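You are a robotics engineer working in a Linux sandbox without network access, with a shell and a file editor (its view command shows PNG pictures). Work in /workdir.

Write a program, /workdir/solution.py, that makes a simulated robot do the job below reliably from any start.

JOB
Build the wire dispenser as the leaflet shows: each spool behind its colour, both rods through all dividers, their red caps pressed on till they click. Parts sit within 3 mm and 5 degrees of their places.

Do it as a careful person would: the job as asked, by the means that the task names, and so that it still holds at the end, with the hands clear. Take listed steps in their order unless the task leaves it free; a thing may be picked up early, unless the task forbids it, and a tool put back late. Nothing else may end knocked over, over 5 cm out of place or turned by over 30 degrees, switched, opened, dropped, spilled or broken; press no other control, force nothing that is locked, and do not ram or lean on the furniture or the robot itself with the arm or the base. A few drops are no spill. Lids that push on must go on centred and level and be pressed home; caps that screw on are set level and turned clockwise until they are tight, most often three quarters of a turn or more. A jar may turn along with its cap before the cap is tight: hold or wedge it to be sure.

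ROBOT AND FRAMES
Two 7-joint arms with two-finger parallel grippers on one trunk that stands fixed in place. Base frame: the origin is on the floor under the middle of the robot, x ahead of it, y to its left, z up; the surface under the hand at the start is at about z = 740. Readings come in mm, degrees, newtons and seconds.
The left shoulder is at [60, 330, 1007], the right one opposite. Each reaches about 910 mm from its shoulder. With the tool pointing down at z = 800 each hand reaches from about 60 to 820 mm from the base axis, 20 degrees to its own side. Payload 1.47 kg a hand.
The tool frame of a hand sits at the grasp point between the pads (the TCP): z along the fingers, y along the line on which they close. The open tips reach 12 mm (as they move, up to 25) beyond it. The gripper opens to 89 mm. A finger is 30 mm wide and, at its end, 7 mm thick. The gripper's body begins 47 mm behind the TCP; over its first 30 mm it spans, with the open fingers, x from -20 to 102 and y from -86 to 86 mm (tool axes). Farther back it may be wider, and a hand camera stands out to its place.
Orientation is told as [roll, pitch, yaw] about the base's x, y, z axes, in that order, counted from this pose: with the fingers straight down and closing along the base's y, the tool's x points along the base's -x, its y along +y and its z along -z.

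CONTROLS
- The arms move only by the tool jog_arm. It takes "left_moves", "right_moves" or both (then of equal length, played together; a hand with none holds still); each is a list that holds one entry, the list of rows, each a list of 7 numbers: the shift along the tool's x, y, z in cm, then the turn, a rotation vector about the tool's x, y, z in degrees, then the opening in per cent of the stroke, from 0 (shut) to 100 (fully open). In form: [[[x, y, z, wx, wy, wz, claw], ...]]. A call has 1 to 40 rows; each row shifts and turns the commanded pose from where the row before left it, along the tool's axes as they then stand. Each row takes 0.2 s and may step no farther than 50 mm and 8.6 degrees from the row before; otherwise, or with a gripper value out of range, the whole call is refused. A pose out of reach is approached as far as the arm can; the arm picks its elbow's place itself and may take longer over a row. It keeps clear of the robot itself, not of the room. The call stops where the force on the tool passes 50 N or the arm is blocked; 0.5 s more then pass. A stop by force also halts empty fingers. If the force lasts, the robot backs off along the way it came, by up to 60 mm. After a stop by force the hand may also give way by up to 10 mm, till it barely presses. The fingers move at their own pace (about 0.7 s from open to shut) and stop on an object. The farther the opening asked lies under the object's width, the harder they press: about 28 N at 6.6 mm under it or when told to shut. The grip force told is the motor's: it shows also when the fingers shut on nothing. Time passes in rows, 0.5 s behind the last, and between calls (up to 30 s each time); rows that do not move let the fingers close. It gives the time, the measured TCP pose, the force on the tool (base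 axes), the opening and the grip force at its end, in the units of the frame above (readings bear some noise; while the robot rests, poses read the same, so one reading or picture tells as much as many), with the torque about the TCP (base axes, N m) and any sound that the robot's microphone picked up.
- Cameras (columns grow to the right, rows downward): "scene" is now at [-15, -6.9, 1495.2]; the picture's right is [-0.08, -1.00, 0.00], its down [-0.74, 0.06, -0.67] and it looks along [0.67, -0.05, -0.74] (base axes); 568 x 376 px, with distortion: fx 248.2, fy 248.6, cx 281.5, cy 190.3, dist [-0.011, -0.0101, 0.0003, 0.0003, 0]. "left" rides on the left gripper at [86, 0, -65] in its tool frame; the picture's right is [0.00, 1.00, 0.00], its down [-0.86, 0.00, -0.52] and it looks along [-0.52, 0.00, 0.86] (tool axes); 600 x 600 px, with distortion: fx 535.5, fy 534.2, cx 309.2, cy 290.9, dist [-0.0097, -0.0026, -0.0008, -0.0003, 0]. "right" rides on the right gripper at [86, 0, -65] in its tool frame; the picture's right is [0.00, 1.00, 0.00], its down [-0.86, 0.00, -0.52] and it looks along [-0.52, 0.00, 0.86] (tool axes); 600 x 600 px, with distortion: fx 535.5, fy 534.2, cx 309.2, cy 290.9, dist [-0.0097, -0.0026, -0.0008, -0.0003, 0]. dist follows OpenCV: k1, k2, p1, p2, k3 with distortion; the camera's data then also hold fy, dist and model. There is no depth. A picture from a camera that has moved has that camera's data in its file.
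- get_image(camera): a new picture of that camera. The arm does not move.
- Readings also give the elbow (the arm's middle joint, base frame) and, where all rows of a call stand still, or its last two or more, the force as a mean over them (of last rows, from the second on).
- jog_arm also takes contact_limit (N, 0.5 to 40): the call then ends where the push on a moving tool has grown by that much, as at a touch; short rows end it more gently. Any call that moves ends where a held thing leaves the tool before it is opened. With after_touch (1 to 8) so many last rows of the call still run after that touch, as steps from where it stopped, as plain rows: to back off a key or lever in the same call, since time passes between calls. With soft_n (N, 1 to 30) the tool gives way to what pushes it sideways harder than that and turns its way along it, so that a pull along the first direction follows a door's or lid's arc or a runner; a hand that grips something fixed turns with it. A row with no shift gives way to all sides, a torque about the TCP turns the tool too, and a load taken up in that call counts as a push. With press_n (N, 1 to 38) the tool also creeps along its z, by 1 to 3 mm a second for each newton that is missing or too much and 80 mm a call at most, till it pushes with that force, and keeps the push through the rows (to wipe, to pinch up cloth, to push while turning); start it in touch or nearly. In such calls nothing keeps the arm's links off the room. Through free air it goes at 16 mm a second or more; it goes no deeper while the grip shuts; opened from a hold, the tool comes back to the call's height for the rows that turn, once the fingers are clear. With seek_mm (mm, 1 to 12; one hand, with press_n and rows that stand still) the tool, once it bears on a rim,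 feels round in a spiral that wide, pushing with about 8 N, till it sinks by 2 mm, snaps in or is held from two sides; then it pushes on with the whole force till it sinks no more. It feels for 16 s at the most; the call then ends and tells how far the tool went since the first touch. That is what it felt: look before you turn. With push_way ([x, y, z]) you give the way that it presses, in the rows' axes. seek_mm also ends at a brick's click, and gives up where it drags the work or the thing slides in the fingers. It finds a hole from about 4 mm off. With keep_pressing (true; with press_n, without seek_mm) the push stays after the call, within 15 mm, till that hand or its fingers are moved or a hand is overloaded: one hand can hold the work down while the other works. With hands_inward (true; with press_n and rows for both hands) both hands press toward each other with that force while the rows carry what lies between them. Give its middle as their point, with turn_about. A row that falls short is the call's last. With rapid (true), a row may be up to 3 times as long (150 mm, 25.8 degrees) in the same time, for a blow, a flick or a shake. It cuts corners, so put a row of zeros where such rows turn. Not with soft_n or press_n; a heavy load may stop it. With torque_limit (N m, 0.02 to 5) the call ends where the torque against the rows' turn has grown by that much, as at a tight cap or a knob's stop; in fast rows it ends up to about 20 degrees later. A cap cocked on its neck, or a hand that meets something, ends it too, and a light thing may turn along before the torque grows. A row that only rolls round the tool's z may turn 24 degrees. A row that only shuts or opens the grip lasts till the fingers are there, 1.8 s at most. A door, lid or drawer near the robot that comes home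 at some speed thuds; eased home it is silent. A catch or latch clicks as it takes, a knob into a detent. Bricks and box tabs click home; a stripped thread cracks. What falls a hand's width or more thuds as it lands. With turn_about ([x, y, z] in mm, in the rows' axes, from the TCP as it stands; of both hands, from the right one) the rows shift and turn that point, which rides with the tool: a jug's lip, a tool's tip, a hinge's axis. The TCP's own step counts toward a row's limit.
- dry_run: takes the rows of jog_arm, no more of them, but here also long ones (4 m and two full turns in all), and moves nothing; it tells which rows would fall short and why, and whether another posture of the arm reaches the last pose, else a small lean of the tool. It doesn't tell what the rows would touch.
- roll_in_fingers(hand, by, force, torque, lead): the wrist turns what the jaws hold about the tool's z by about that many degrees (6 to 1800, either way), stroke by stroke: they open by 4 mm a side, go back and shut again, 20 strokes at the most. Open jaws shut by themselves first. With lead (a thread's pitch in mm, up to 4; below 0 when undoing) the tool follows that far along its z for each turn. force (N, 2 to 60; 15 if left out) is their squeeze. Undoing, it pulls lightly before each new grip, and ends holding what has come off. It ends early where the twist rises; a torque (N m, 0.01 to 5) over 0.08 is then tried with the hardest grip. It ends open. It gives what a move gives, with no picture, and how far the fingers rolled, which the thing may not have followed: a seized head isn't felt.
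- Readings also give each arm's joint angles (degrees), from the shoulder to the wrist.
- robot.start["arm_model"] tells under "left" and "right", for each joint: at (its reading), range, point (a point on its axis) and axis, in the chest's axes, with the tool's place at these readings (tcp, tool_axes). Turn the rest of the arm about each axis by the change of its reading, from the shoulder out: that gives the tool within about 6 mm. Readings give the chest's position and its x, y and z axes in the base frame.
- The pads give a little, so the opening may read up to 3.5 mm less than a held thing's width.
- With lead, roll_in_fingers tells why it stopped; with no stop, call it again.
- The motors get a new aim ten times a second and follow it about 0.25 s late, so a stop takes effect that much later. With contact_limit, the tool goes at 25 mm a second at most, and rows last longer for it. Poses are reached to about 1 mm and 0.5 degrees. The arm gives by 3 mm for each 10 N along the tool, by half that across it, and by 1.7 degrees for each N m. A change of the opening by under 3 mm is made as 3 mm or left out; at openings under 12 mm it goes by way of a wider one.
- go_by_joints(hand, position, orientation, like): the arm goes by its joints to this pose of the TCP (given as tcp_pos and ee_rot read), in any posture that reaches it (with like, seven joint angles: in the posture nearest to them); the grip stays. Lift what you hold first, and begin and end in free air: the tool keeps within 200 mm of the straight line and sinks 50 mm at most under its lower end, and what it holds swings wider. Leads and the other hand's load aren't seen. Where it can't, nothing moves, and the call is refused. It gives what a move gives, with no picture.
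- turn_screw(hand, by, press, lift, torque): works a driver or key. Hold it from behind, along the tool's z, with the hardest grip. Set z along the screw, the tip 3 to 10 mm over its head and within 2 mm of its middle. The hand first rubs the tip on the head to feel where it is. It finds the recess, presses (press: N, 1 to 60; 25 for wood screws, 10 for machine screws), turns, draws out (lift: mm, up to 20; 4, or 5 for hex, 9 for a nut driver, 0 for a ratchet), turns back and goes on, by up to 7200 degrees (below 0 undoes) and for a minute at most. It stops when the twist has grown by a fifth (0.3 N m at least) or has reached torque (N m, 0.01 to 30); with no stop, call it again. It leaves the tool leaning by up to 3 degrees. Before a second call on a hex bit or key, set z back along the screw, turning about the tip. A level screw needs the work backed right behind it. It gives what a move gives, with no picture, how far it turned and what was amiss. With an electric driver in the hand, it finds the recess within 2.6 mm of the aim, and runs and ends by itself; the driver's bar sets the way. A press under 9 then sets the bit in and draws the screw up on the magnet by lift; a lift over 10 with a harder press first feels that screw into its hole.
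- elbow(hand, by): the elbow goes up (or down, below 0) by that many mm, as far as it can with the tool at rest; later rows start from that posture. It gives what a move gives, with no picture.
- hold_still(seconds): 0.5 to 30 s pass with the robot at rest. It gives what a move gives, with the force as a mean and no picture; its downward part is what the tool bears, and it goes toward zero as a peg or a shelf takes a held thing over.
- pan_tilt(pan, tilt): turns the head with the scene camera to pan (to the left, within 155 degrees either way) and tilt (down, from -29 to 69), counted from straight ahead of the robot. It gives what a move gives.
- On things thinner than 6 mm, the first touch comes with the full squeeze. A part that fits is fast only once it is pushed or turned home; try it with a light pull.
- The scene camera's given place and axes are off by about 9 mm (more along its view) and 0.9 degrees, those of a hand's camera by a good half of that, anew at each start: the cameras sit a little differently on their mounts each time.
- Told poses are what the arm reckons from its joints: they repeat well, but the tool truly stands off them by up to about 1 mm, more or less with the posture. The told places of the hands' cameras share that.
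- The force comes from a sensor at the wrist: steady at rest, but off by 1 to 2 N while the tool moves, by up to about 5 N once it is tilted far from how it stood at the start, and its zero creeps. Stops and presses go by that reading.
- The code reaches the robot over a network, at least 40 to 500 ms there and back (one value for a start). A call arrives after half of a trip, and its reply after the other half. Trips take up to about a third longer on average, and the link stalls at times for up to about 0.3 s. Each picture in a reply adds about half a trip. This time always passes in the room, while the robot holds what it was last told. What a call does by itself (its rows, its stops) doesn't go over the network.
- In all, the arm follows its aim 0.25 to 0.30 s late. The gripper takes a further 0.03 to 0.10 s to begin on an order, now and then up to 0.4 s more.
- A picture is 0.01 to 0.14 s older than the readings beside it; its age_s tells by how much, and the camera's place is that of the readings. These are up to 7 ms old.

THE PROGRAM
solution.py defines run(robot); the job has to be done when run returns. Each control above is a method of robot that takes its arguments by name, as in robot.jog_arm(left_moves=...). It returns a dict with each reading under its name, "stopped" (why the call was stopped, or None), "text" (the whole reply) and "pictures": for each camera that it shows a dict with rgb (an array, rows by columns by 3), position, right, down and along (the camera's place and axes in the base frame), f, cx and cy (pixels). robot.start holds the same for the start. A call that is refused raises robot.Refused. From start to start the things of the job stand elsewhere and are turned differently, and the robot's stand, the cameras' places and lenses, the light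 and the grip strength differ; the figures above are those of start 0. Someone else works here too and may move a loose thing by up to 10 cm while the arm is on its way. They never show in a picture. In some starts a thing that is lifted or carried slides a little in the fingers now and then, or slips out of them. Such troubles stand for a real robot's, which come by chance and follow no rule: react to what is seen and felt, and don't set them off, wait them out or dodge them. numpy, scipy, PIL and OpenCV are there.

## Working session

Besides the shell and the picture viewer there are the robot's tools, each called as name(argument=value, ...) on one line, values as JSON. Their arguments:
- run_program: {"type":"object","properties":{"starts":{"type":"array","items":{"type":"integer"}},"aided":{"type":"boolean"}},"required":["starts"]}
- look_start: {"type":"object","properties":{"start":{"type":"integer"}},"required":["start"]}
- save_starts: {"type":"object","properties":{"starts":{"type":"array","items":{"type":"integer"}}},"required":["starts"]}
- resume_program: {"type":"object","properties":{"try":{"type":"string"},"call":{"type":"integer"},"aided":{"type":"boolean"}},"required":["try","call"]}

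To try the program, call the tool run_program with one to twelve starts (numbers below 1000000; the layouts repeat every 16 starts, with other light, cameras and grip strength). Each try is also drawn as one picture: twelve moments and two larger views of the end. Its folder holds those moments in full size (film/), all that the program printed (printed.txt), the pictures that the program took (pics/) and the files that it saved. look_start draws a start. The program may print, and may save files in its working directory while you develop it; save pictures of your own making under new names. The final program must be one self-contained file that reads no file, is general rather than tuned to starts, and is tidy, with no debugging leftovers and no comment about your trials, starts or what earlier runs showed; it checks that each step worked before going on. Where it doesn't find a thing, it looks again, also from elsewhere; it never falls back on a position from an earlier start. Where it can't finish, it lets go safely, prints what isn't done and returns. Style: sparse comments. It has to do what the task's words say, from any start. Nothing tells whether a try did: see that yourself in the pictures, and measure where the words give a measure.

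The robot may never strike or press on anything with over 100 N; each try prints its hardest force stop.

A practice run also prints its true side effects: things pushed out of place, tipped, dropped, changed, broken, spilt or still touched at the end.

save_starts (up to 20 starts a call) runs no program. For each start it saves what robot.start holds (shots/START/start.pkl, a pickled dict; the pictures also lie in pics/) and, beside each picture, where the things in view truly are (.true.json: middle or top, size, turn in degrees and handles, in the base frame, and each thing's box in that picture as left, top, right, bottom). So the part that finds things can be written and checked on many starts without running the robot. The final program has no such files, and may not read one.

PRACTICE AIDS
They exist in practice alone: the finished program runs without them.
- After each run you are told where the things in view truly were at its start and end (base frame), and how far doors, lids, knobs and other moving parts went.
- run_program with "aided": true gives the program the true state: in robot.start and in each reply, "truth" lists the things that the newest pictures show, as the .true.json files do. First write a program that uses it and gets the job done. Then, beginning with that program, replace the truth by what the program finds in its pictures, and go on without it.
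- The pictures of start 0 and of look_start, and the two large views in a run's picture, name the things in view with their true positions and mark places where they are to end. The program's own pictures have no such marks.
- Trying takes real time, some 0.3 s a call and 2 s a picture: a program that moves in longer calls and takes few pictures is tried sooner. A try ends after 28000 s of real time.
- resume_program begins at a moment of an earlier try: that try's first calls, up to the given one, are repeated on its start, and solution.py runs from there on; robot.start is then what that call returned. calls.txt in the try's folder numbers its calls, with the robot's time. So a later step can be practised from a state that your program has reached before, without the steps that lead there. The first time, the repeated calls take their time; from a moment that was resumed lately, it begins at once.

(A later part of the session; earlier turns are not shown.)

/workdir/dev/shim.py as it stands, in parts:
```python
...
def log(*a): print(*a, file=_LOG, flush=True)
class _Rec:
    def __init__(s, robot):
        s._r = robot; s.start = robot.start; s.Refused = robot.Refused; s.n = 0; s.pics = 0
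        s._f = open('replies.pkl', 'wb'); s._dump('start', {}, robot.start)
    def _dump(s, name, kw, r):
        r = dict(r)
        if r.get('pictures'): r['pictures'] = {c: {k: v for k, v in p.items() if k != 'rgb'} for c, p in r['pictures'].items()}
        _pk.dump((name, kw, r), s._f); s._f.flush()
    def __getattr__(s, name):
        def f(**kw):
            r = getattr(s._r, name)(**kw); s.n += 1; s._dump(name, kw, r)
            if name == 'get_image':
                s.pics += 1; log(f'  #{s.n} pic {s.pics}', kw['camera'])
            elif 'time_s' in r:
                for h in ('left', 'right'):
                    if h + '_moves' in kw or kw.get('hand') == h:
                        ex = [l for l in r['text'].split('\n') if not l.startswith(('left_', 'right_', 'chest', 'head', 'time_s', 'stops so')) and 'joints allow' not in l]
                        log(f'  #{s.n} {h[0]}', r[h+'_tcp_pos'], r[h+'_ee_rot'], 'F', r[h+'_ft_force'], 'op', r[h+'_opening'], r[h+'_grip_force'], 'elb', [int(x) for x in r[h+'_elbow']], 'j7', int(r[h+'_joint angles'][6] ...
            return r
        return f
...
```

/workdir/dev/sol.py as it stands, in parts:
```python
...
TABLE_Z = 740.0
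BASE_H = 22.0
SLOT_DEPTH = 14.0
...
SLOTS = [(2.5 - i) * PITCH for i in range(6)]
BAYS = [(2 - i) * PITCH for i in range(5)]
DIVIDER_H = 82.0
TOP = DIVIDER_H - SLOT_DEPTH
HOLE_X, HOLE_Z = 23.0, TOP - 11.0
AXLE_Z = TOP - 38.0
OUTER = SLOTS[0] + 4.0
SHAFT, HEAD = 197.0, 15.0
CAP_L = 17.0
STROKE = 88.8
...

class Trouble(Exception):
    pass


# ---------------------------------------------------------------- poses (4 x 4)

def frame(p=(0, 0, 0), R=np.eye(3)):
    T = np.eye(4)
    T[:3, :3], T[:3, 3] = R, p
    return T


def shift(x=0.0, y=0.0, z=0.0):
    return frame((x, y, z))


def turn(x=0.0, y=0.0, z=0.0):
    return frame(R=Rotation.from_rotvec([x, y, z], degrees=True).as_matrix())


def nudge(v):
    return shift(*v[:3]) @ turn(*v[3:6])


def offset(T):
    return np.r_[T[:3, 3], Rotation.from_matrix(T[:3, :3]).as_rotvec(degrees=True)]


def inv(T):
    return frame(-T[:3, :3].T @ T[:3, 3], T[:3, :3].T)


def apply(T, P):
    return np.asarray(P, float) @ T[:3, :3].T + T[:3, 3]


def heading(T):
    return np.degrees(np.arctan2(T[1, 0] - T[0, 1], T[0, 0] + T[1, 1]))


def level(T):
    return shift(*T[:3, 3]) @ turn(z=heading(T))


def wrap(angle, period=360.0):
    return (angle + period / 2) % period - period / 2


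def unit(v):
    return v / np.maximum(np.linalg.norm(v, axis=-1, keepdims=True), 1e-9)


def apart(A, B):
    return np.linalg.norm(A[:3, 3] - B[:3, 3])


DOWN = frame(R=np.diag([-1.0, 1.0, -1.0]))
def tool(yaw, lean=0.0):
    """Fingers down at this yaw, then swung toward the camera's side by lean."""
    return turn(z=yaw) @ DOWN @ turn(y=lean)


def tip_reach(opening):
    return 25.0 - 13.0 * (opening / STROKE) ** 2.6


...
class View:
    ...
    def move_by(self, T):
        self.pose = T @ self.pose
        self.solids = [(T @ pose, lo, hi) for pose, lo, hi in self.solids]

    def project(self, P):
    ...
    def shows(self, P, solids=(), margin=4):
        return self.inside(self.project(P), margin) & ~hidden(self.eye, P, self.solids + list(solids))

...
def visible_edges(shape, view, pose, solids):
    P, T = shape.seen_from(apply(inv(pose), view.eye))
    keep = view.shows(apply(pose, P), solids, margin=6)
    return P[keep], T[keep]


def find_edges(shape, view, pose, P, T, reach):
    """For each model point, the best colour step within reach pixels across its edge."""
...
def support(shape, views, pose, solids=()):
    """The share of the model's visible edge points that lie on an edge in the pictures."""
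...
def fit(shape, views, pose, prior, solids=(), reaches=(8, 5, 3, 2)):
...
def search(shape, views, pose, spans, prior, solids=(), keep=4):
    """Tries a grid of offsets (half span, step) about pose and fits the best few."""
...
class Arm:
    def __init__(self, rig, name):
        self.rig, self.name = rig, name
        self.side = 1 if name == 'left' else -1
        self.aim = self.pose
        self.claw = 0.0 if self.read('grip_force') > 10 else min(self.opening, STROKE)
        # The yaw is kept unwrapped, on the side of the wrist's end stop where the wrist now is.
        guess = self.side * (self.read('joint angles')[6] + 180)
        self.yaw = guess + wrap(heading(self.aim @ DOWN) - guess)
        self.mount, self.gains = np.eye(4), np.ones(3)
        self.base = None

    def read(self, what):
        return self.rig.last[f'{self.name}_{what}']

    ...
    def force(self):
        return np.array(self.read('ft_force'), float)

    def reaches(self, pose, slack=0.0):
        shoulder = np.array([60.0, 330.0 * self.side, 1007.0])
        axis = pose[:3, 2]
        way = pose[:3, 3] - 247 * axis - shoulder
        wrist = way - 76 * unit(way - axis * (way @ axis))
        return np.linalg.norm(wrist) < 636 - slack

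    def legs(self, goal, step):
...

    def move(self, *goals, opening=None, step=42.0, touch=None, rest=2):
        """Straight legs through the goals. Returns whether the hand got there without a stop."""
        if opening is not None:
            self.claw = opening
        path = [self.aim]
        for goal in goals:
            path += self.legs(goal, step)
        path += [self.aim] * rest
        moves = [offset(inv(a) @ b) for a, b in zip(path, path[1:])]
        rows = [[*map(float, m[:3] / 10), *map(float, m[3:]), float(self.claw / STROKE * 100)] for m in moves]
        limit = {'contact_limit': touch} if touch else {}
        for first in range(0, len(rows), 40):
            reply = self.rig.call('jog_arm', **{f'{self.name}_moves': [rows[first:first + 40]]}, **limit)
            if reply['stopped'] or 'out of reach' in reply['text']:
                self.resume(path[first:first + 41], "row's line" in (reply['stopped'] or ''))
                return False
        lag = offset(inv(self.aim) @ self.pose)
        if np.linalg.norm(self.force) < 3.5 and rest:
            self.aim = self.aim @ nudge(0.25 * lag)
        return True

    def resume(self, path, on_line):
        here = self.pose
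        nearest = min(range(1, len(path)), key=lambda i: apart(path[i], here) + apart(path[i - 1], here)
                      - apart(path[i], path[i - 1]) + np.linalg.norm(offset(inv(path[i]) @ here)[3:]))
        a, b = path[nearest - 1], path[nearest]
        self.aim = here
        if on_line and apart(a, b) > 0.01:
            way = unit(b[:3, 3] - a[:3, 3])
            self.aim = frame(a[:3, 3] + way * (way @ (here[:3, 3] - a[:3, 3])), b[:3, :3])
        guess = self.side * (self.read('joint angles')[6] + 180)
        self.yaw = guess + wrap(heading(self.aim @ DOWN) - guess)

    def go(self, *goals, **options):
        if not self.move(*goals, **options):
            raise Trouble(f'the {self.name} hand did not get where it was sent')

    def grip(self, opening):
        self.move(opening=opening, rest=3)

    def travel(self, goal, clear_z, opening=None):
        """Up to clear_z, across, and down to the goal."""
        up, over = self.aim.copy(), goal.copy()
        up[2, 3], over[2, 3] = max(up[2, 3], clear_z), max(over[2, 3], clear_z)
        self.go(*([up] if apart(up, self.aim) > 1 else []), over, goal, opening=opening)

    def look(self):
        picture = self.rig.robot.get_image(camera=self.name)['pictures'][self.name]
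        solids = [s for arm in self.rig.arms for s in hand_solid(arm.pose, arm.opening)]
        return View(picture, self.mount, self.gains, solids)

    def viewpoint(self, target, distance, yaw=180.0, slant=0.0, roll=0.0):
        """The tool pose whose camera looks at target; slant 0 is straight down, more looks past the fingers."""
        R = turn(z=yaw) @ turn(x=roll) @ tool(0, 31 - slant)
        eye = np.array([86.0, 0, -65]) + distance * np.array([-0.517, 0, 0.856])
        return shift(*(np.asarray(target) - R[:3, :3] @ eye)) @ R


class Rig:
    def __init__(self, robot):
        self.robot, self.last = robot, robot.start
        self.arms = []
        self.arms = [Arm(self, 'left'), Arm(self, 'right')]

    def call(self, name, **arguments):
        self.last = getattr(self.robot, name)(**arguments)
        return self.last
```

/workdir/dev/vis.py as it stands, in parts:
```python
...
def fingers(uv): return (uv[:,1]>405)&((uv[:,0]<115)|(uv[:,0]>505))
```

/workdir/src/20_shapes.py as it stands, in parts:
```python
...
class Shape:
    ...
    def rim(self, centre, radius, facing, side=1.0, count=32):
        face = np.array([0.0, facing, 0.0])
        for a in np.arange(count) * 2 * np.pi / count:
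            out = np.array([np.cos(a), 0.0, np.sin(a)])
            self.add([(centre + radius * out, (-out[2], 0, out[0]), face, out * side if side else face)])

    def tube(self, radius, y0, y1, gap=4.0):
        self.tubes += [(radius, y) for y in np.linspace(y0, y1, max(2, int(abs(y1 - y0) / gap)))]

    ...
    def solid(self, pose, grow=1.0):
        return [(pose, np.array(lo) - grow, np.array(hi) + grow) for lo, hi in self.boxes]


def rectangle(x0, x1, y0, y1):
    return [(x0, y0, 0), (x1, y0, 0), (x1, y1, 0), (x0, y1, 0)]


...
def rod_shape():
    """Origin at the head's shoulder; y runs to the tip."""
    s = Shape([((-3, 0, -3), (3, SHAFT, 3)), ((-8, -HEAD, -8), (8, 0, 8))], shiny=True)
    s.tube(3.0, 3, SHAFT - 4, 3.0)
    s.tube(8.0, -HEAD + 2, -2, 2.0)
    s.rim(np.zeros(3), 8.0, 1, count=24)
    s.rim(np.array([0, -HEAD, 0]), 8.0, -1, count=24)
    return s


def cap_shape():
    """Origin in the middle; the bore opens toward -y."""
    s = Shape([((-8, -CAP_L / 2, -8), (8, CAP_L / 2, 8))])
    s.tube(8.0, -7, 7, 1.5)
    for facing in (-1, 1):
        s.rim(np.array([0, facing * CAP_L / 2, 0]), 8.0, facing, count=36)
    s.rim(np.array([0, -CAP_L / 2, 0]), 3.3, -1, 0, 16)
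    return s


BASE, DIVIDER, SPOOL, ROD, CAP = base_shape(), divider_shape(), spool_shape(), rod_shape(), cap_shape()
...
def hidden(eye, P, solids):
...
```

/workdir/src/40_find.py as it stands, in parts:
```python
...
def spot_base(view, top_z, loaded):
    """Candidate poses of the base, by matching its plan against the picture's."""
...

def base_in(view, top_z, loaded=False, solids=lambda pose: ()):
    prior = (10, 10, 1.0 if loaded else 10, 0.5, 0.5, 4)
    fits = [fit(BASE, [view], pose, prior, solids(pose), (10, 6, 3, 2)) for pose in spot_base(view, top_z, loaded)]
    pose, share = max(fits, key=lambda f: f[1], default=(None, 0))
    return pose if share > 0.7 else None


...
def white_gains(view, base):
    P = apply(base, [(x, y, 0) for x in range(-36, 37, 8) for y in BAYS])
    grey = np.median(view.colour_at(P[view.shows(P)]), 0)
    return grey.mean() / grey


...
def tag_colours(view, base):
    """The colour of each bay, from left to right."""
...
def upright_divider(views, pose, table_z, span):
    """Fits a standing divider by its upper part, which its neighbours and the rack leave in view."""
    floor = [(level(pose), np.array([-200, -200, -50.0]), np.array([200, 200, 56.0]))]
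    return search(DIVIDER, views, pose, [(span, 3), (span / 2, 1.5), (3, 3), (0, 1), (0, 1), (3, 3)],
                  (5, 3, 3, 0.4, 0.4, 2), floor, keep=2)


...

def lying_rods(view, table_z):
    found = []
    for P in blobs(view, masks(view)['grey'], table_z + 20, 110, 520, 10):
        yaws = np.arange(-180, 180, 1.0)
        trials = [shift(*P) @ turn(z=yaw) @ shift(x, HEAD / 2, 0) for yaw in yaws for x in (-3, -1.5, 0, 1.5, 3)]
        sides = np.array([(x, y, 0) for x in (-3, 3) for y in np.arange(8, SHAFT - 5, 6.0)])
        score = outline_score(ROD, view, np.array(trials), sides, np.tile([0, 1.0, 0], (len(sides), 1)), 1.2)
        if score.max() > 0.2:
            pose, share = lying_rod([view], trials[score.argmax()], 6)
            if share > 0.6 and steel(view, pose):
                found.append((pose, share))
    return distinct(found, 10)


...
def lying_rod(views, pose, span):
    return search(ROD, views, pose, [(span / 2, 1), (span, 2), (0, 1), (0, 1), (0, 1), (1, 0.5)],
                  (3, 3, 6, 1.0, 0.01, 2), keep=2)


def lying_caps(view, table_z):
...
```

View /workdir/pics/m1.png

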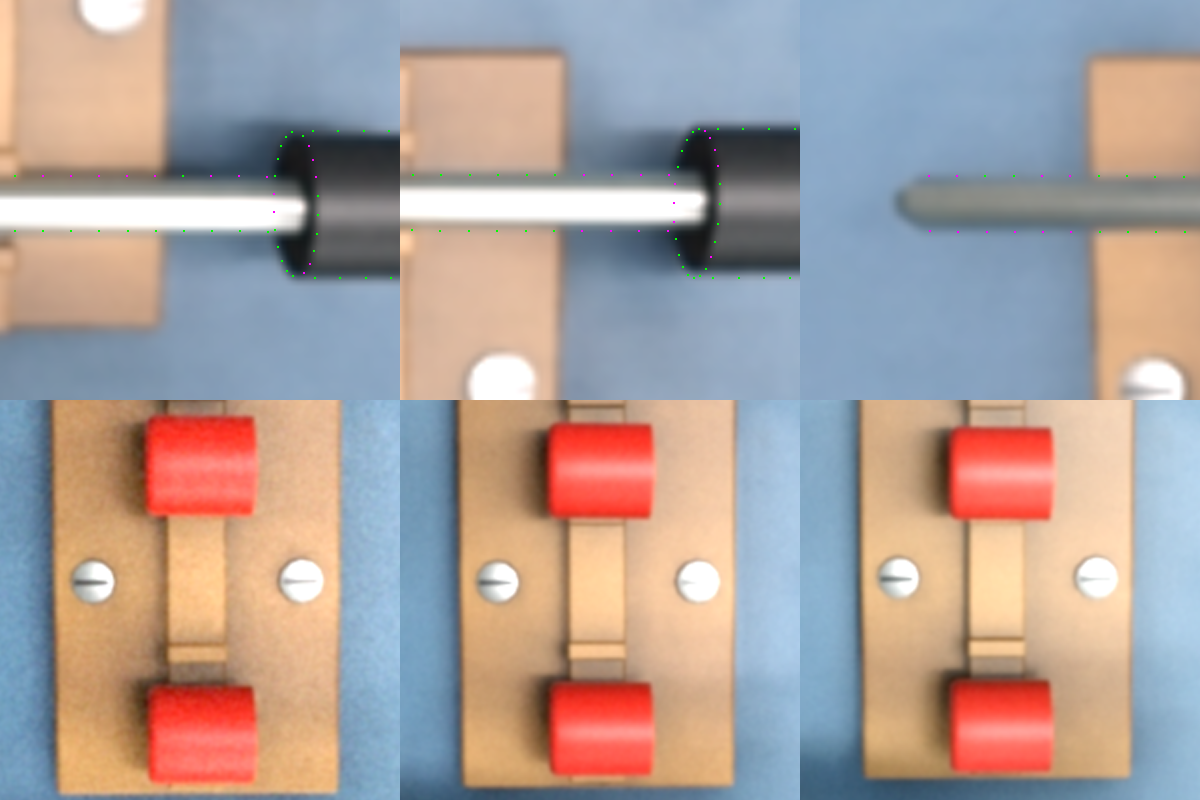

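```bash
cd /workdir && python3 - <<'E'
p='/workdir/src/20_shapes.py'; s=open(p).read()
s=s.replace("""def rectangle(""","""class Group:
    \"\"\"Several parts as one model; those that are not outlined only hide the others.\"\"\"
    shiny = False

    def __init__(self, parts, outlined):
        self.parts, self.outlined = parts, outlined

    def seen_from(self, eye):
        points, tangents = [], []
        for i, (shape, pose) in enumerate(self.parts):
            if shape in self.outlined:
                P, T = shape.seen_from(apply(inv(pose), eye))
                P = apply(pose, P)
                keep = ~hidden(eye, P, solids_of(self.parts[:i] + self.parts[i + 1:]))
                points.append(P[keep])
                tangents.append(T[keep] @ pose[:3, :3].T)
        return np.vstack(points), np.vstack(tangents)


def solids_of(parts, within=np.eye(4)):
    return [solid for shape, pose in parts for solid in shape.solid(within @ pose)]


def rectangle(""")
s=s.replace("""    s.rim(np.zeros(3), 8.0, 1, count=24)
    s.rim(np.array([0, -HEAD, 0]), 8.0, -1, count=24)
""","""    s.rim(np.zeros(3), 8.0, 1, count=24)
    s.rim(np.array([0, -HEAD, 0]), 7.6, -1, count=24)
    s.rim(np.array([0, SHAFT, 0]), 1.4, 1, count=8)
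""")
s=s.replace("""    s.tube(8.0, -7, 7, 1.5)
    for facing in (-1, 1):
        s.rim(np.array([0, facing * CAP_L / 2, 0]), 8.0, facing, count=36)
""","""    s.tube(7.95, -7, 6.5, 1.5)
    s.rim(np.array([0, -CAP_L / 2, 0]), 7.9, -1, count=36)
    s.rim(np.array([0, CAP_L / 2 - 0.3, 0]), 7.5, 1, count=36)
""")
open(p,'w').write(s)

p='/workdir/src/10_geom.py'; s=open(p).read()
s=s.replace("""class Trouble(Exception):
    pass
""","""class Trouble(Exception):
    pass


class BaseLost(Trouble):
    pass
""")
open(p,'w').write(s)

p='/workdir/src/50_arm.py'; s=open(p).read()
s=s.replace("""        self.mount, self.gains = np.eye(4), np.ones(3)
        self.base = None
""","""        self.mount, self.gains = np.eye(4), np.ones(3)
        self.shape, self.held = None, None
""")
i=s.index("    def move(self"); j=s.index("    def resume(")
s=s[:i]+'''    def rows(self, path):
        moves = [offset(inv(a) @ b) for a, b in zip(path, path[1:])]
        return [[*map(float, m[:3] / 10), *map(float, m[3:]), float(self.claw / STROKE * 100)] for m in moves]

    def move(self, *goals, opening=None, step=42.0, touch=None, rest=2):
        """Straight legs through the goals. Returns whether the hand got there without a stop."""
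        if opening is not None:
            self.claw = opening
        path = [self.aim]
        for goal in goals:
            path += self.legs(goal, step)
        path += [self.aim] * rest
        rows, limit = self.rows(path), {'contact_limit': touch} if touch else {}
        for first in range(0, len(rows), 40):
            reply = self.rig.call('jog_arm', **{f'{self.name}_moves': [rows[first:first + 40]]}, **limit)
            if reply['stopped'] or 'out of reach' in reply['text']:
                self.resume(path[first:first + 41], "row's line" in (reply['stopped'] or ''))
                return False
        if np.linalg.norm(self.force) < 3.5 and rest:
            self.aim = self.aim @ nudge(0.25 * offset(inv(self.aim) @ self.pose))
        return True

'''+s[j:]
i=s.index("    def travel(self"); j=s.index("    def look(")
s=s[:i]+'''    def travel(self, goal, clear_z, opening=None):
        """Up to clear_z, across, and down to the goal."""
        up, over = self.aim.copy(), goal.copy()
        up[2, 3], over[2, 3] = max(up[2, 3], clear_z), max(over[2, 3], clear_z)
        if apart(up, self.aim) > 1:
            self.go(up, rest=0)
        self.go(over, *([goal] if apart(over, goal) > 1 else []), opening=opening)

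'''+s[j:]
i=s.index("    def viewpoint(self"); j=s.index("class Rig")
s=s[:i]+'''    def viewpoint(self, target, distance, yaw=180.0, slant=0.0, roll=0.0):
        """A tool pose whose camera looks at target; slant 0 is straight down, more looks past the fingers."""
        eye = np.array([86.0, 0, -65]) + distance * np.array([-0.517, 0, 0.856])
        for swing in range(0, 45, 4):
            way = unit(np.array([target[0] - 60.0, target[1] - 330.0 * self.side, 0]))
            R = turn(*(swing * np.cross(way, (0, 0, 1)))) @ turn(z=yaw) @ turn(x=roll) @ tool(0, 31 - slant)
            pose = shift(*(np.asarray(target) - R[:3, :3] @ eye)) @ R
            if self.reaches(pose, 10):
                return pose
        raise Trouble(f'the {self.name} hand cannot reach a place to look from')


'''+s[j:]
s=s.replace("""        self.arms = []
        self.arms = [Arm""","""        self.arms = [Arm""")
s=s.replace("""        self.last = getattr(self.robot, name)(**arguments)
""","""        self.last = getattr(self.robot, name)(**arguments)
        self.clicks += 'click' in self.last['text'].lower()
""").replace("self.robot, self.last = robot, robot.start","self.robot, self.last, self.clicks = robot, robot.start, 0")
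open(p,'w').write(s)
E
cat > src/60_bench.py <<'E'


# ---------------------------------------------------------------- the bench: looking, picking, aligning

class Bench:
    def __init__(self, robot):
        self.rig = Rig(robot)
        self.left, self.right = self.rig.arms
        self.base = shift(600, 0, TABLE_Z + BASE_H)
        self.colours = None
        self.placed = {}
        self.sighted = {}

    @property
    def table_z(self):
        return self.base[2, 3] - BASE_H

    @property
    def parts(self):
        return [(BASE, np.eye(4)), *self.placed.values()]

    def other(self, arm):
        return self.right if arm is self.left else self.left

    def clear_z(self, arm, below=0.0):
        return self.base[2, 3] + TOP + 50 + below

    def park(self, arm):
        spot = shift(400, arm.side * max(270, arm.side * self.base[1, 3] + 300), self.table_z + 280)
        if apart(arm.aim, spot) > 30:
            arm.travel(spot @ tool(180, 15), self.clear_z(arm))

    def send(self, arm, goal, opening=None):
        """Travels there, with the other hand parked if it is in the way."""
        way = np.linspace(arm.aim[:2, 3], goal[:2, 3], 12)
        if np.linalg.norm(way - self.other(arm).aim[:2, 3], axis=1).min() < 290:
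            self.park(self.other(arm))
        arm.travel(goal, self.clear_z(arm), opening)

    def look_at(self, arm, target, distance, yaw=180.0, slant=0.0, roll=0.0):
        self.send(arm, arm.viewpoint(target, distance, yaw, slant, roll), None if arm.shape else STROKE)
        return arm.look()

    def wake(self):
        for arm in self.rig.arms:
            arm.travel(frame((400, 290 * arm.side, TABLE_Z + 280), arm.aim[:3, :3]), self.clear_z(arm))
        for arm in self.rig.arms:
            arm.go(shift(*arm.aim[:3, 3]) @ tool(180, 15), opening=STROKE)

    def sweep(self, first):
        """Views of the whole table, beginning near first, each by the nearer free hand."""
        spots = [(x, y) for x in (620, 400) for y in self.base[1, 3] + np.arange(-440, 441, 220)]
        for x, y in [first, *sorted(spots, key=lambda s: np.hypot(*np.subtract(s, first)))]:
            arm = self.left if y > -30 else self.right
            arm = self.other(arm) if arm.shape else arm
            try:
                view = self.look_at(arm, (x, y, self.table_z + 20), 400)
            except Trouble:
                continue
            yield view

    def find_base(self):
        loaded = [(shape, pose) for shape, pose in self.placed.values()]
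        for view in self.sweep(self.base[:2, 3]):
            pose = base_in(view, self.base[2, 3], loaded)
            if pose is not None:
                self.base = level(shift(z=self.base[2, 3] - pose[2, 3]) @ pose)
                log('base found', offset(self.base)) #dbg
                return
        raise Trouble('the base was not found')

    def calibrate(self, arm):
        """Finds how the camera really sits on the hand, from several views of the empty base."""
        views, poses = [], []
        for y, yaw, slant, roll, distance in ((0, 180, 0, 0, 270), (0, 180, 30, 0, 240), (25, 115, 12, 0, 270),
                                              (0, 180, 10, -22, 260), (-25, 245, 12, 0, 270), (0, 180, -18, 0, 260)):
            view = self.look_at(arm, apply(self.base, (0, y * arm.side, 0)), distance, yaw * arm.side, slant,
                                roll * arm.side)
            pose = base_in(view, self.base[2, 3])
            if pose is not None:
                views.append(view)
                poses.append(pose)
        result = calibrate(views, poses) if len(views) >= 4 else None
        if result is None:
            raise BaseLost(f'the {arm.name} camera could not be checked against the base')
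        arm.mount, self.base = result
        arm.gains = arm.gains * white_gains(views[0], self.base)
        log('mount', arm.name, len(views), offset(arm.mount), 'base', offset(self.base), arm.gains) #dbg

    def register(self, view, solids=()):
        """Moves the view into the base's frame, by the assembly as it shows there."""
        pose, share = search(Group(self.parts, (BASE, DIVIDER)), [view], self.base,
                             [(4, 1.3), (4, 1.3), (0, 1), (0, 1), (0, 1), (1, 1)], (3, 3, 0.7, 0.15, 0.15, 1), solids, 1)
        log('   register', offset(inv(self.base) @ pose), round(share, 2)) #dbg
        if share < 0.5:
            raise BaseLost('the base is not where it was')
        self.base = level(shift(z=self.base[2, 3] - pose[2, 3]) @ pose)
        view.move_by(inv(pose))
        return view

    def station(self, arm, target, yaw, slant, distance=290.0):
        """A viewpoint given in the base's frame."""
        return arm.viewpoint(apply(self.base, target), distance, heading(self.base) + yaw, slant)

    def in_assembly(self, pose):
        x, y, z = (inv(self.base) @ pose)[:3, 3]
        return abs(x) < 66 and abs(y) < 116

    def candidates(self, shape, detect, first):
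        """Parts of one kind: those sighted before, then whatever a sweep of the table shows."""
        known = self.sighted.setdefault(shape, [])
        yield from list(known)
        for view in self.sweep(apply(self.base, (*first, 0))[:2]):
            known[:] = [found for found in detect(view, self.table_z) if not self.in_assembly(found[0])]
            log('sighted', [(offset(f[0])[[0, 1, 2, 5]].round(1).tolist(), round(f[1], 2), *f[2:]) for f in known]) #dbg
            yield from list(known)

    def forget(self, shape, found):
        self.sighted[shape][:] = [other for other in self.sighted[shape] if other is not found]

    def hold(self, arm, pose, grasp, width):
        """Goes down to the grasp, shuts, and checks the width of what the fingers met."""
        arm.go(shift(z=14) @ pose @ grasp, step=12, rest=0)
        if not arm.move(pose @ grasp, step=2.5, touch=5):
            short = arm.pose[2, 3] - (pose @ grasp)[2, 3]
            arm.go(shift(z=1.2 if short < 3 else 50) @ arm.aim)
            if short >= 3:
                raise Trouble('the fingers met something on the way down')
        opening = arm.claw
        arm.grip(0.0)
        if not width - 3.5 < arm.opening < width + 2:
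            arm.grip(opening)
            arm.go(shift(z=50) @ arm.aim)
            raise Trouble('the fingers did not close on the part')
        arm.held = inv(arm.pose) @ pose
        arm.width = arm.opening

    def check_hold(self, arm):
        if arm.opening < arm.width - 2.5:
            raise Trouble('the part slipped out of the fingers')

    def let_go(self, arm, opening, rise=45.0):
        arm.grip(opening)
        arm.shape = arm.held = None
        if rise:
            arm.go(shift(z=rise) @ arm.aim, step=15)

    def measure(self, arm, stations, spans, prior, own=True):
        """The held part's pose in the base's frame, from both hands' cameras."""
        watcher, views = self.other(arm), []
        for station in stations:
            goal = self.station(watcher, *station)
            if apart(watcher.aim, goal) > 12:
                watcher.go(goal)
            views.append(self.register(watcher.look(), arm.shape.solid(arm.pose @ arm.held, 4)))
        if own:
            views.append(self.register(arm.look(), arm.shape.solid(arm.pose @ arm.held, 4)))
        guess = inv(self.base) @ arm.pose @ arm.held
        pose, share = search(arm.shape, views, guess, spans, prior, solids_of(self.parts), 2)
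        log('   held', offset(inv(guess) @ pose), 'at', offset(pose), [round(support(arm.shape, [v], pose, solids_of(self.parts)), 2) for v in views]) #dbg
        keep('measure', views, arm.shape, pose, self.parts) #dbg
        if share < 0.45:
            raise Trouble('the held part is not where it should be')
        arm.held = inv(arm.pose) @ self.base @ pose
        return pose

    def aim_for(self, arm, pose):
        return self.base @ pose @ inv(arm.held)

    def load_at(self, arm):
        return inv(self.base) @ arm.pose @ arm.held
E
cat > src/70_job.py <<'E'


# ---------------------------------------------------------------- the job

def facing(pose, yaw):
    """The same part, turned by half a turn if that brings its heading nearer to yaw."""
    return pose @ turn(z=180) if abs(wrap(heading(pose) - yaw)) > 90 else pose


def pinch(point, yaw, lean, opening):
    """The tool pose, in a part's frame, that puts the fingertips at this point."""
    return shift(*point) @ tool(yaw, lean) @ shift(z=-tip_reach(opening))


JIGGLE = [(0, 0), (0, 0), (1, 0), (-1, 0), (0, 1), (0, -1), (1, 1), (-1, -1), (1, -1), (-1, 1)]


class Job(Bench):
    def prepare(self):
        self.wake()
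        self.find_base()
        self.calibrate(self.right)
        self.calibrate(self.left)
        view = self.register(self.look_at(self.left, self.base[:3, 3], 260, 180, 15))
        self.colours = tag_colours(view, np.eye(4))
        log('colours', self.colours) #dbg

    def lean_for(self, arm, grasp_at, poses, least):
        for lean in range(least, 33, 2):
            if all(arm.reaches(shift(z=rise) @ pose @ grasp_at(lean), 4) for pose in poses for rise in (0, 100)):
                return grasp_at(lean)
        raise Trouble('the part is out of reach')

    def approach(self, arm, shape, pose, grasp, opening, refit, ready=None):
        """Checks the part from above and again from the hover; returns its pose from both views."""
        middle = apply(pose @ grasp, (0, 0, 25))
        views = [self.look_at(arm, middle, 240, heading(pose @ grasp @ DOWN), 8)]
        pose, share = refit(views, pose, 8)
        log('  near', offset(pose), round(share, 2)) #dbg
        if share < 0.55:
            raise Trouble('the part is not where it was seen')
        if ready:
            ready()
        arm.go(shift(z=45) @ pose @ grasp, opening=opening)
        views.append(arm.look())
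        pose, _ = refit(views, pose, 3)
        shares = [support(shape, [view], pose) for view in views]
        log('  hover', offset(pose), np.round(shares, 2)) #dbg
        keep('approach', views, shape, pose, []) #dbg
        if min(shares) < 0.3:
            raise Trouble('the part is not where it was seen')
        return pose

    # Dividers

    def set_divider(self, slot):
        arm, seat = self.left, shift(0, SLOTS[slot], -SLOT_DEPTH)
        stations = [((0, SLOTS[slot], 35), 90, 54, 300)]
        for found in self.candidates(DIVIDER, upright_dividers, (60, 290)):
            self.forget(DIVIDER, found)
            pose = facing(found[0], heading(self.base))
            grasp = self.lean_for(arm, lambda lean: pinch((0, 0, DIVIDER_H - 17), 180, lean, 8), [pose, self.base @ seat], 10)
            try:
                pose = self.approach(arm, DIVIDER, pose, grasp, 20, lambda v, p, s: upright_divider(v, p, self.table_z, s),
                                     lambda: self.right.travel(self.station(self.right, *stations[0]), 900, STROKE))
            except Trouble as trouble:
                log('  !', trouble) #dbg
                continue
            break
        else:
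            raise Trouble('no divider was found')
        self.hold(arm, level(pose), grasp, 8)
        arm.shape = DIVIDER
        arm.go(shift(z=20) @ arm.aim, step=6, rest=0)
        arm.travel(self.aim_for(arm, shift(z=SLOT_DEPTH + 22) @ seat), self.clear_z(arm, 58))
        self.check_hold(arm)
        spans, prior = [(4, 2), (0, 1), (4, 2), (0, 1), (4, 2), (0, 1)], (4, 1.5, 4, 0.5, 4, 0.7)
        self.measure(arm, stations, spans, prior)
        for dx, dy in JIGGLE:
            arm.go(self.aim_for(arm, shift(z=SLOT_DEPTH + 5) @ seat), step=8)
            self.measure(arm, stations, spans, prior)
            aside = shift(0.8 * dx, 0.8 * dy)
            arm.go(self.aim_for(arm, aside @ shift(z=SLOT_DEPTH + 2.5) @ seat), step=1.5)
            log('   entry', offset(inv(seat) @ self.load_at(arm))) #dbg
            if arm.move(self.aim_for(arm, aside @ shift(z=SLOT_DEPTH - 4) @ seat), step=1.2, touch=4, rest=1):
                arm.move(self.aim_for(arm, shift(z=-2) @ seat), step=1.5, touch=5, rest=1)
            log('   ended', offset(inv(seat) @ self.load_at(arm))) #dbg
            self.check_hold(arm)
            if (inv(seat) @ self.load_at(arm))[2, 3] < 2.5:
                break
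        else:
            raise Trouble('a divider does not go into its slot')
        self.let_go(arm, 19)
        self.placed['divider', slot] = DIVIDER, seat

    # Spools

    def set_spool(self, bay):
        arm, seat, colour = self.right, shift(0, BAYS[bay], AXLE_Z), self.colours[bay]
        stations = [((0, BAYS[bay], 70), 270, 54, 300)]
        for found in self.candidates(SPOOL, rolling_spools, (60, -290)):
            if found[2] != colour:
                continue
            self.forget(SPOOL, found)
            pose = facing(found[0], heading(self.base))
            grasp = self.lean_for(arm, lambda lean: pinch((0, 0, 16), 180, lean, 25), [pose, self.base @ seat], 6)
            try:
                pose = self.approach(arm, SPOOL, pose, grasp, 35, rolling_spool,
                                     lambda: self.left.travel(self.station(self.left, *stations[0]), 900, STROKE))
            except Trouble as trouble:
                log('  !', trouble) #dbg
                continue
            break
        else:
            raise Trouble(f'the {colour} spool was not found')
        self.hold(arm, level(pose), grasp, 25)
        arm.shape = SPOOL
        arm.go(shift(z=15) @ arm.aim, step=6, rest=0)
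        above = shift(0, BAYS[bay], TOP + 25)
        arm.travel(self.aim_for(arm, shift(z=14) @ above), self.clear_z(arm, 30))
        self.check_hold(arm)
        spans, prior = [(4, 2), (0, 1), (4, 2), (0, 1), (0, 1), (0, 1)], (4, 1.5, 4, 0.5, 0.01, 0.7)
        self.measure(arm, stations, spans, prior)
        for dx, dy in JIGGLE:
            arm.go(self.aim_for(arm, shift(z=3) @ above), step=8)
            self.measure(arm, stations, spans, prior)
            start = self.aim_for(arm, shift(0, 0.7 * (dx or dy), 0) @ above)
            arm.go(start, step=1.5)
            log('   entry', offset(inv(seat) @ self.load_at(arm))) #dbg
            tips = apply(start, [(x, 0, tip_reach(25)) for x in (-15, 15)])[:, 2].min()
            end = shift(z=self.base[2, 3] + TOP + 1.0 - tips) @ start
            if arm.move(shift(z=-14) @ start, step=1.2, touch=3, rest=1):
                arm.move(end, step=2.5, touch=3)
            log('   ended', offset(inv(seat) @ self.load_at(arm))) #dbg
            self.check_hold(arm)
            if arm.pose[2, 3] - end[2, 3] < 4:
                break
        else:
            raise Trouble('a spool does not go into its notches')
        self.let_go(arm, 36)
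        view = self.register(arm.look(), SPOOL.solid(self.base @ seat))
        pose, share = search(SPOOL, [view], seat @ shift(z=6), [(0, 1), (1, 1), (8, 2), (0, 1), (0, 1), (0, 1)],
                             (0.5, 1.5, 8, 3, 0.01, 1), solids_of(self.parts), 2)
        log('   seated', offset(inv(seat) @ pose), round(share, 2)) #dbg
        keep('seated', [view], SPOOL, pose, self.parts) #dbg
        self.placed['spool', bay] = SPOOL, seat

    # Rods

    def set_rod(self, hole):
        arm, seat = self.right, shift(hole, -OUTER, HOLE_Z)
        stations = [((hole, -OUTER - 35, HOLE_Z), 270, 35, 280), ((hole, -OUTER - 35, HOLE_Z), 322, 52, 290)]
        for found in self.candidates(ROD, lying_rods, (-70, -290)):
            self.forget(ROD, found)
            pose = shift(z=self.table_z + 20 - found[0][2, 3]) @ level(found[0])
            grasp = pinch((0, 70, -7), 90, 0, 6)
            try:
                pose = self.approach(arm, ROD, pose, grasp, 18, lying_rod,
                                     lambda: self.left.travel(self.station(self.left, *stations[0]), 900, STROKE))
            except Trouble as trouble:
                log('  !', trouble) #dbg
                continue
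            break
        else:
            raise Trouble('no rod was found')
        self.hold(arm, level(pose), grasp, 6)
        arm.shape = ROD
        arm.go(shift(z=12) @ arm.aim, step=6, rest=0)

        def entered(depth, dx=0.0, dz=0.0):
            return self.aim_for(arm, seat @ shift(dx, depth - SHAFT, dz))

        arm.travel(entered(-35), entered(0)[2, 3])
        arm.go(entered(-16), step=10)
        self.check_hold(arm)
        spans, prior = [(1, 1), (4, 2), (3, 1), (2, 0.5), (0, 1), (0, 1)], (2, 4, 4, 3, 0.01, 0.7)
        self.measure(arm, stations, spans, prior, own=False)
        for dx, dz in JIGGLE:
            arm.go(entered(-7), step=8)
            stations.reverse()
            self.measure(arm, stations, spans, prior, own=False)
            arm.go(entered(-3, 1.5 * dx, 1.5 * dz), step=1.5)
            log('   entry', offset(inv(seat) @ self.load_at(arm) @ shift(y=SHAFT))) #dbg
            if arm.move(entered(12, 1.5 * dx, 1.5 * dz), step=1.5, touch=3, rest=1):
                arm.move(entered(94), step=2.5, touch=3)
            log('   ended', offset(inv(seat) @ self.load_at(arm) @ shift(y=SHAFT))) #dbg
            self.check_hold(arm)
            if (inv(seat) @ self.load_at(arm))[1, 3] + SHAFT > 84:
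                break
        else:
            raise Trouble('a rod does not go into its holes')
        pose = self.load_at(arm)
        self.let_go(arm, 16, 30)
        self.behind_head(pose, 6)
        arm.move(self.base @ self.pusher(seat @ shift(y=-6)), step=3, touch=4)
        log('   pushed', offset(inv(seat) @ inv(self.base) @ arm.pose), arm.force) #dbg
        arm.move(self.base @ self.pusher(seat), step=1.5, touch=4)
        arm.go(self.base @ self.pusher(seat @ shift(y=-6)), step=6)
        arm.go(shift(z=45) @ arm.aim)
        view = self.register(arm.look(), ROD.solid(self.base @ seat))
        pose, share = search(ROD, [view], seat, [(1, 1), (8, 1), (0, 1), (0, 1), (0, 1), (0, 1)],
                             (0.7, 5, 0.7, 0.2, 0.01, 0.2), solids_of(self.parts), 2)
        log('   seated', offset(inv(seat) @ pose), round(share, 2)) #dbg
        keep('seated', [view], ROD, pose, self.parts) #dbg
        self.placed['rod', hole] = ROD, seat

    def pusher(self, rod):
        """Shut fingers whose side touches the end of this rod's head."""
        return shift(*apply(rod, (0, -HEAD - 15, -8))) @ pinch((0, 0, 0), 90, 0, 0)

    def behind_head(self, rod, gap):
        goal = self.base @ shift(y=-gap) @ self.pusher(rod)
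        self.right.travel(shift(z=22) @ goal, goal[2, 3] + 35, 0.0)
        self.right.go(goal, step=4, touch=4)

    # Caps

    def set_cap(self, hole):
        arm, seat = self.left, shift(hole, OUTER + CAP_L / 2, HOLE_Z - 0.6)
        rod = self.placed['rod', hole][1]
        for found in self.candidates(CAP, lying_caps, (-60, 270)):
            self.forget(CAP, found)
            view = self.look_at(arm, found[0][:3, 3], 190, 180, 5)
            near = [f for f in lying_caps(view, self.table_z) if apart(f[0], found[0]) < 20]
            if not near:
                continue
            pose = facing(level(near[0][0]), heading(self.base))
            grasp = pinch((0, 9, -3.5), 90, 0, 16)
            try:
                pose = self.approach(arm, CAP, pose, grasp, 25, lying_cap)
            except Trouble as trouble:
                log('  !', trouble) #dbg
                continue
            break
        else:
            raise Trouble('no cap was found')
        self.right.travel(self.station(self.right, (hole, 60, HOLE_Z), 140, 50, 300), 900, STROKE)
        self.hold(arm, level(pose), grasp, 16)
        arm.shape = CAP
        arm.go(shift(z=12) @ arm.aim, step=6, rest=0)
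        tip = SHAFT - 2 * OUTER

        def before(gap, dx=0.0, dz=0.0):
            return self.aim_for(arm, seat @ shift(dx, tip + gap, dz))

        arm.travel(before(14), before(0)[2, 3])
        self.check_hold(arm)
        stations = [((hole, 60, HOLE_Z), 140, 50, 300)]
        spans, prior = [(1, 1), (3, 1), (3, 1), (6, 3), (0, 1), (0, 1)], (1.5, 3, 3, 4, 0.01, 0.7)
        self.measure(arm, stations, spans, prior)
        arm.go(before(6), step=4)
        self.measure(arm, stations, spans, prior)
        self.behind_head(rod, 4)
        self.right.go(self.base @ self.pusher(rod), step=1.5)
        arm.go(before(2), step=1.5)
        for _ in range(12):
            ok = arm.move(shift(*(self.base[:3, 1] * -2)) @ arm.aim, step=1.0)
            log('   cap', offset(inv(seat) @ self.load_at(arm)), arm.force, self.right.force, self.right.pose[:3, 3], self.rig.clicks) #dbg
            if not ok or abs(arm.force[1]) > 30:
                break
        arm.look()
        arm.go(shift(y=2) @ arm.aim, step=1.0)
        self.let_go(arm, 26)
        self.right.go(shift(y=-6) @ self.right.aim, shift(y=-6, z=45) @ self.right.aim, step=10)
        arm.look()
        self.placed['cap', hole] = CAP, seat


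def run(robot):
    job = Job(robot)
    job.prepare()
    for slot in range(6):
        log('== divider', slot) #dbg
        job.set_divider(slot)
    for bay in range(5):
        log('== spool', bay) #dbg
        job.set_spool(bay)
    for hole in (HOLE_X, -HOLE_X):
        log('== rod', hole) #dbg
        job.set_rod(hole)
    for hole in (HOLE_X, -HOLE_X):
        log('== cap', hole) #dbg
        job.set_cap(hole)
    for arm in job.rig.arms:
        job.park(arm)
E
python3 - <<'E'
p='/workdir/src/40_find.py'; s=open(p).read()
s=s.replace('''def base_in(view, top_z, loaded=False, solids=lambda pose: ()):
    prior = (10, 10, 1.0 if loaded else 10, 0.5, 0.5, 4)
    fits = [fit(BASE, [view], pose, prior, solids(pose), (10, 6, 3, 2)) for pose in spot_base(view, top_z, loaded)]
''','''def base_in(view, top_z, load=()):
    model = Group([(BASE, np.eye(4)), *load], (BASE, DIVIDER))
    prior = (10, 10, 1.0 if load else 10, 0.5, 0.5, 4)
    fits = [fit(model, [view], pose, prior, (), (10, 6, 3, 2)) for pose in spot_base(view, top_z, bool(load))]
''')
s=s.replace('''def lying_rods(view''','''def rolling_spool(views, pose, span):
    return search(SPOOL, views, pose, [(span, 2), (span, 1), (0, 1), (0, 1), (0, 1), (3, 3)], (4, 4, 4, 1.5, 0.01, 3), keep=2)


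def lying_rods(view''')
s+='''

def lying_cap(views, pose, span):
    return search(CAP, views, pose, [(span, 1.5), (span, 1.5), (3, 1.5), (0, 1), (0, 1), (0, 1)], (3, 3, 4, 3, 0.01, 4), keep=2)
'''
s=s.replace("[(span / 2, 1), (span, 2), (0, 1), (0, 1), (0, 1), (1, 0.5)]","[(span / 2, 1), (span, 2), (6 * (len(views) > 1), 2), (0, 1), (0, 1), (1, 0.5)]")
open(p,'w').write(s)
p='/workdir/dev/shim.py'; s=open(p).read()
s=s.replace("class _Rec:",'''_KEPT = [0]
def keep(tag, views, shape, pose, parts):
    _KEPT[0] += 1; ims = []
    for v in views:
        im = (np.clip(v.rgb / np.percentile(v.rgb, 99.5), 0, 1) ** 0.75 * 255).astype(np.uint8)
        for sh, at, so, good in ([(Group(parts, (BASE, DIVIDER)), np.eye(4), shape.solid(pose, 3), (0, 255, 255))] if parts else []) + [(shape, pose, solids_of(parts), (0, 255, 0))]:
            P, T = visible_edges(sh, v, at, so)
            if not len(P): continue
            _, _, found, off = find_edges(sh, v, at, P, T, 3)
            for q, ok in zip(v.project(apply(at, P)), found & (abs(off) < 1.3)):
                cv2.circle(im, tuple(int(c) for c in np.round(q * 16)), 14, good if ok else (255, 0, 255), -1, cv2.LINE_AA, 4)
        ims.append(im)
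    cv2.imwrite(f'k{_KEPT[0]:03d}_{tag}.jpg', np.hstack(ims)[..., ::-1], [cv2.IMWRITE_JPEG_QUALITY, 88]); log(f'      k{_KEPT[0]:03d}')
class _Rec:''')
open(p,'w').write(s)
E
cat > build.sh <<'E'
#!/bin/bash
# build.sh [extra files]: development build; build.sh final: the program alone
cd /workdir
cat src/*.py | grep -v '#dbg$' > dev/sol.py
if [ "$1" = final ]; then cp dev/sol.py solution.py; else cat src/*.py "$@" dev/shim.py > solution.py; fi
python3 -m py_compile solution.py && rm -rf __pycache__
E
./build.sh; grep -h -i click runs/*/log.txt runs/*/printed.txt | head -3
```

```text
(no output)
```

run_program(starts=[0])

```text
start 0: the program crashed; ended at 830 s after 448 calls; force stops 0; side effects: none; picture: runs/008_start0/film.png
truly, at the start (base frame, mm): plywood divider middle [698.0, 323.0, 787.0], turned -90.0 degrees; plywood divider middle [698.0, 286.0, 787.0], turned -90.0 degrees; plywood divider middle [698.0, 249.0, 787.0], turned -90.0 degrees; plywood divider middle [698.0, 211.0, 787.0], turned -90.0 degrees; plywood divider middle [698.0, 174.0, 787.0], turned -90.0 degrees; plywood divider middle [698.0, 137.0, 787.0], turned -90.0 degrees; red spool middle [699.0, -410.0, 771.0], turned 180.0 degrees; yellow spool middle [699.0, -260.0, 771.0], turned -180.0 degrees; green spool middle [699.0, -460.0, 771.0], turned -180.0 degrees; blue spool middle [699.0, -310.0, 771.0], turned -180.0 degrees; black spool middle [699.0, -360.0, 771.0], turned 180.0 degrees; locking rod middle [497.0, -355.0, 761.0], turned 0.0 degrees; locking rod middle [539.0, -355.0, 761.0], turned -180.0 degrees; rod cap middle [503.0, 200.0, 758.0], turned -173.0 degrees; rod cap middle [547.0, 200.0, 758.0], turned -173.0 degrees; dispenser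 base middle [588.0, -70.0, 751.0], turned -90.0 degrees
truly, at the end (base frame, mm): plywood divider middle [588.0, -88.0, 789.0], turned -90.0 degrees; plywood divider middle [588.0, -123.0, 789.0], turned -90.0 degrees; plywood divider middle [588.0, -156.0, 789.0], turned -90.0 degrees; plywood divider middle [588.0, -53.0, 789.0], turned -90.0 degrees; plywood divider middle [588.0, 17.0, 789.0], turned -90.0 degrees; plywood divider middle [588.0, -18.0, 789.0], turned -90.0 degrees; red spool middle [589.0, 0.0, 792.0], turned 180.0 degrees; yellow spool middle [589.0, -35.0, 792.0], turned -180.0 degrees; green spool middle [588.0, -70.0, 792.0], turned 180.0 degrees; blue spool middle [588.0, -105.0, 792.0], turned -180.0 degrees; black spool middle [588.0, -139.0, 792.0], turned -180.0 degrees; locking rod middle [565.0, -81.0, 818.0], turned 0.0 degrees; locking rod middle [611.0, -72.0, 818.0], turned 180.0 degrees; rod cap middle [503.0, 200.0, 758.0], turned -173.0 degrees; rod cap middle [547.0, 200.0, 758.0], turned -173.0 degrees; dispenser base middle [588.0, -70.0, 751.0], turned -90.0 degrees
Traceback (most recent call last):
  File "solution.py", line 1339, in run
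    try: _run(_Rec(robot))
         ~~~~^^^^^^^^^^^^^
  File "solution.py", line 1295, in run
    job.set_cap(hole)
    ~~~~~~~~~~~^^^^^^
  File "solution.py", line 1248, in set_cap
    raise Trouble('no cap was found')
<run_path>.Trouble: no cap was found
```

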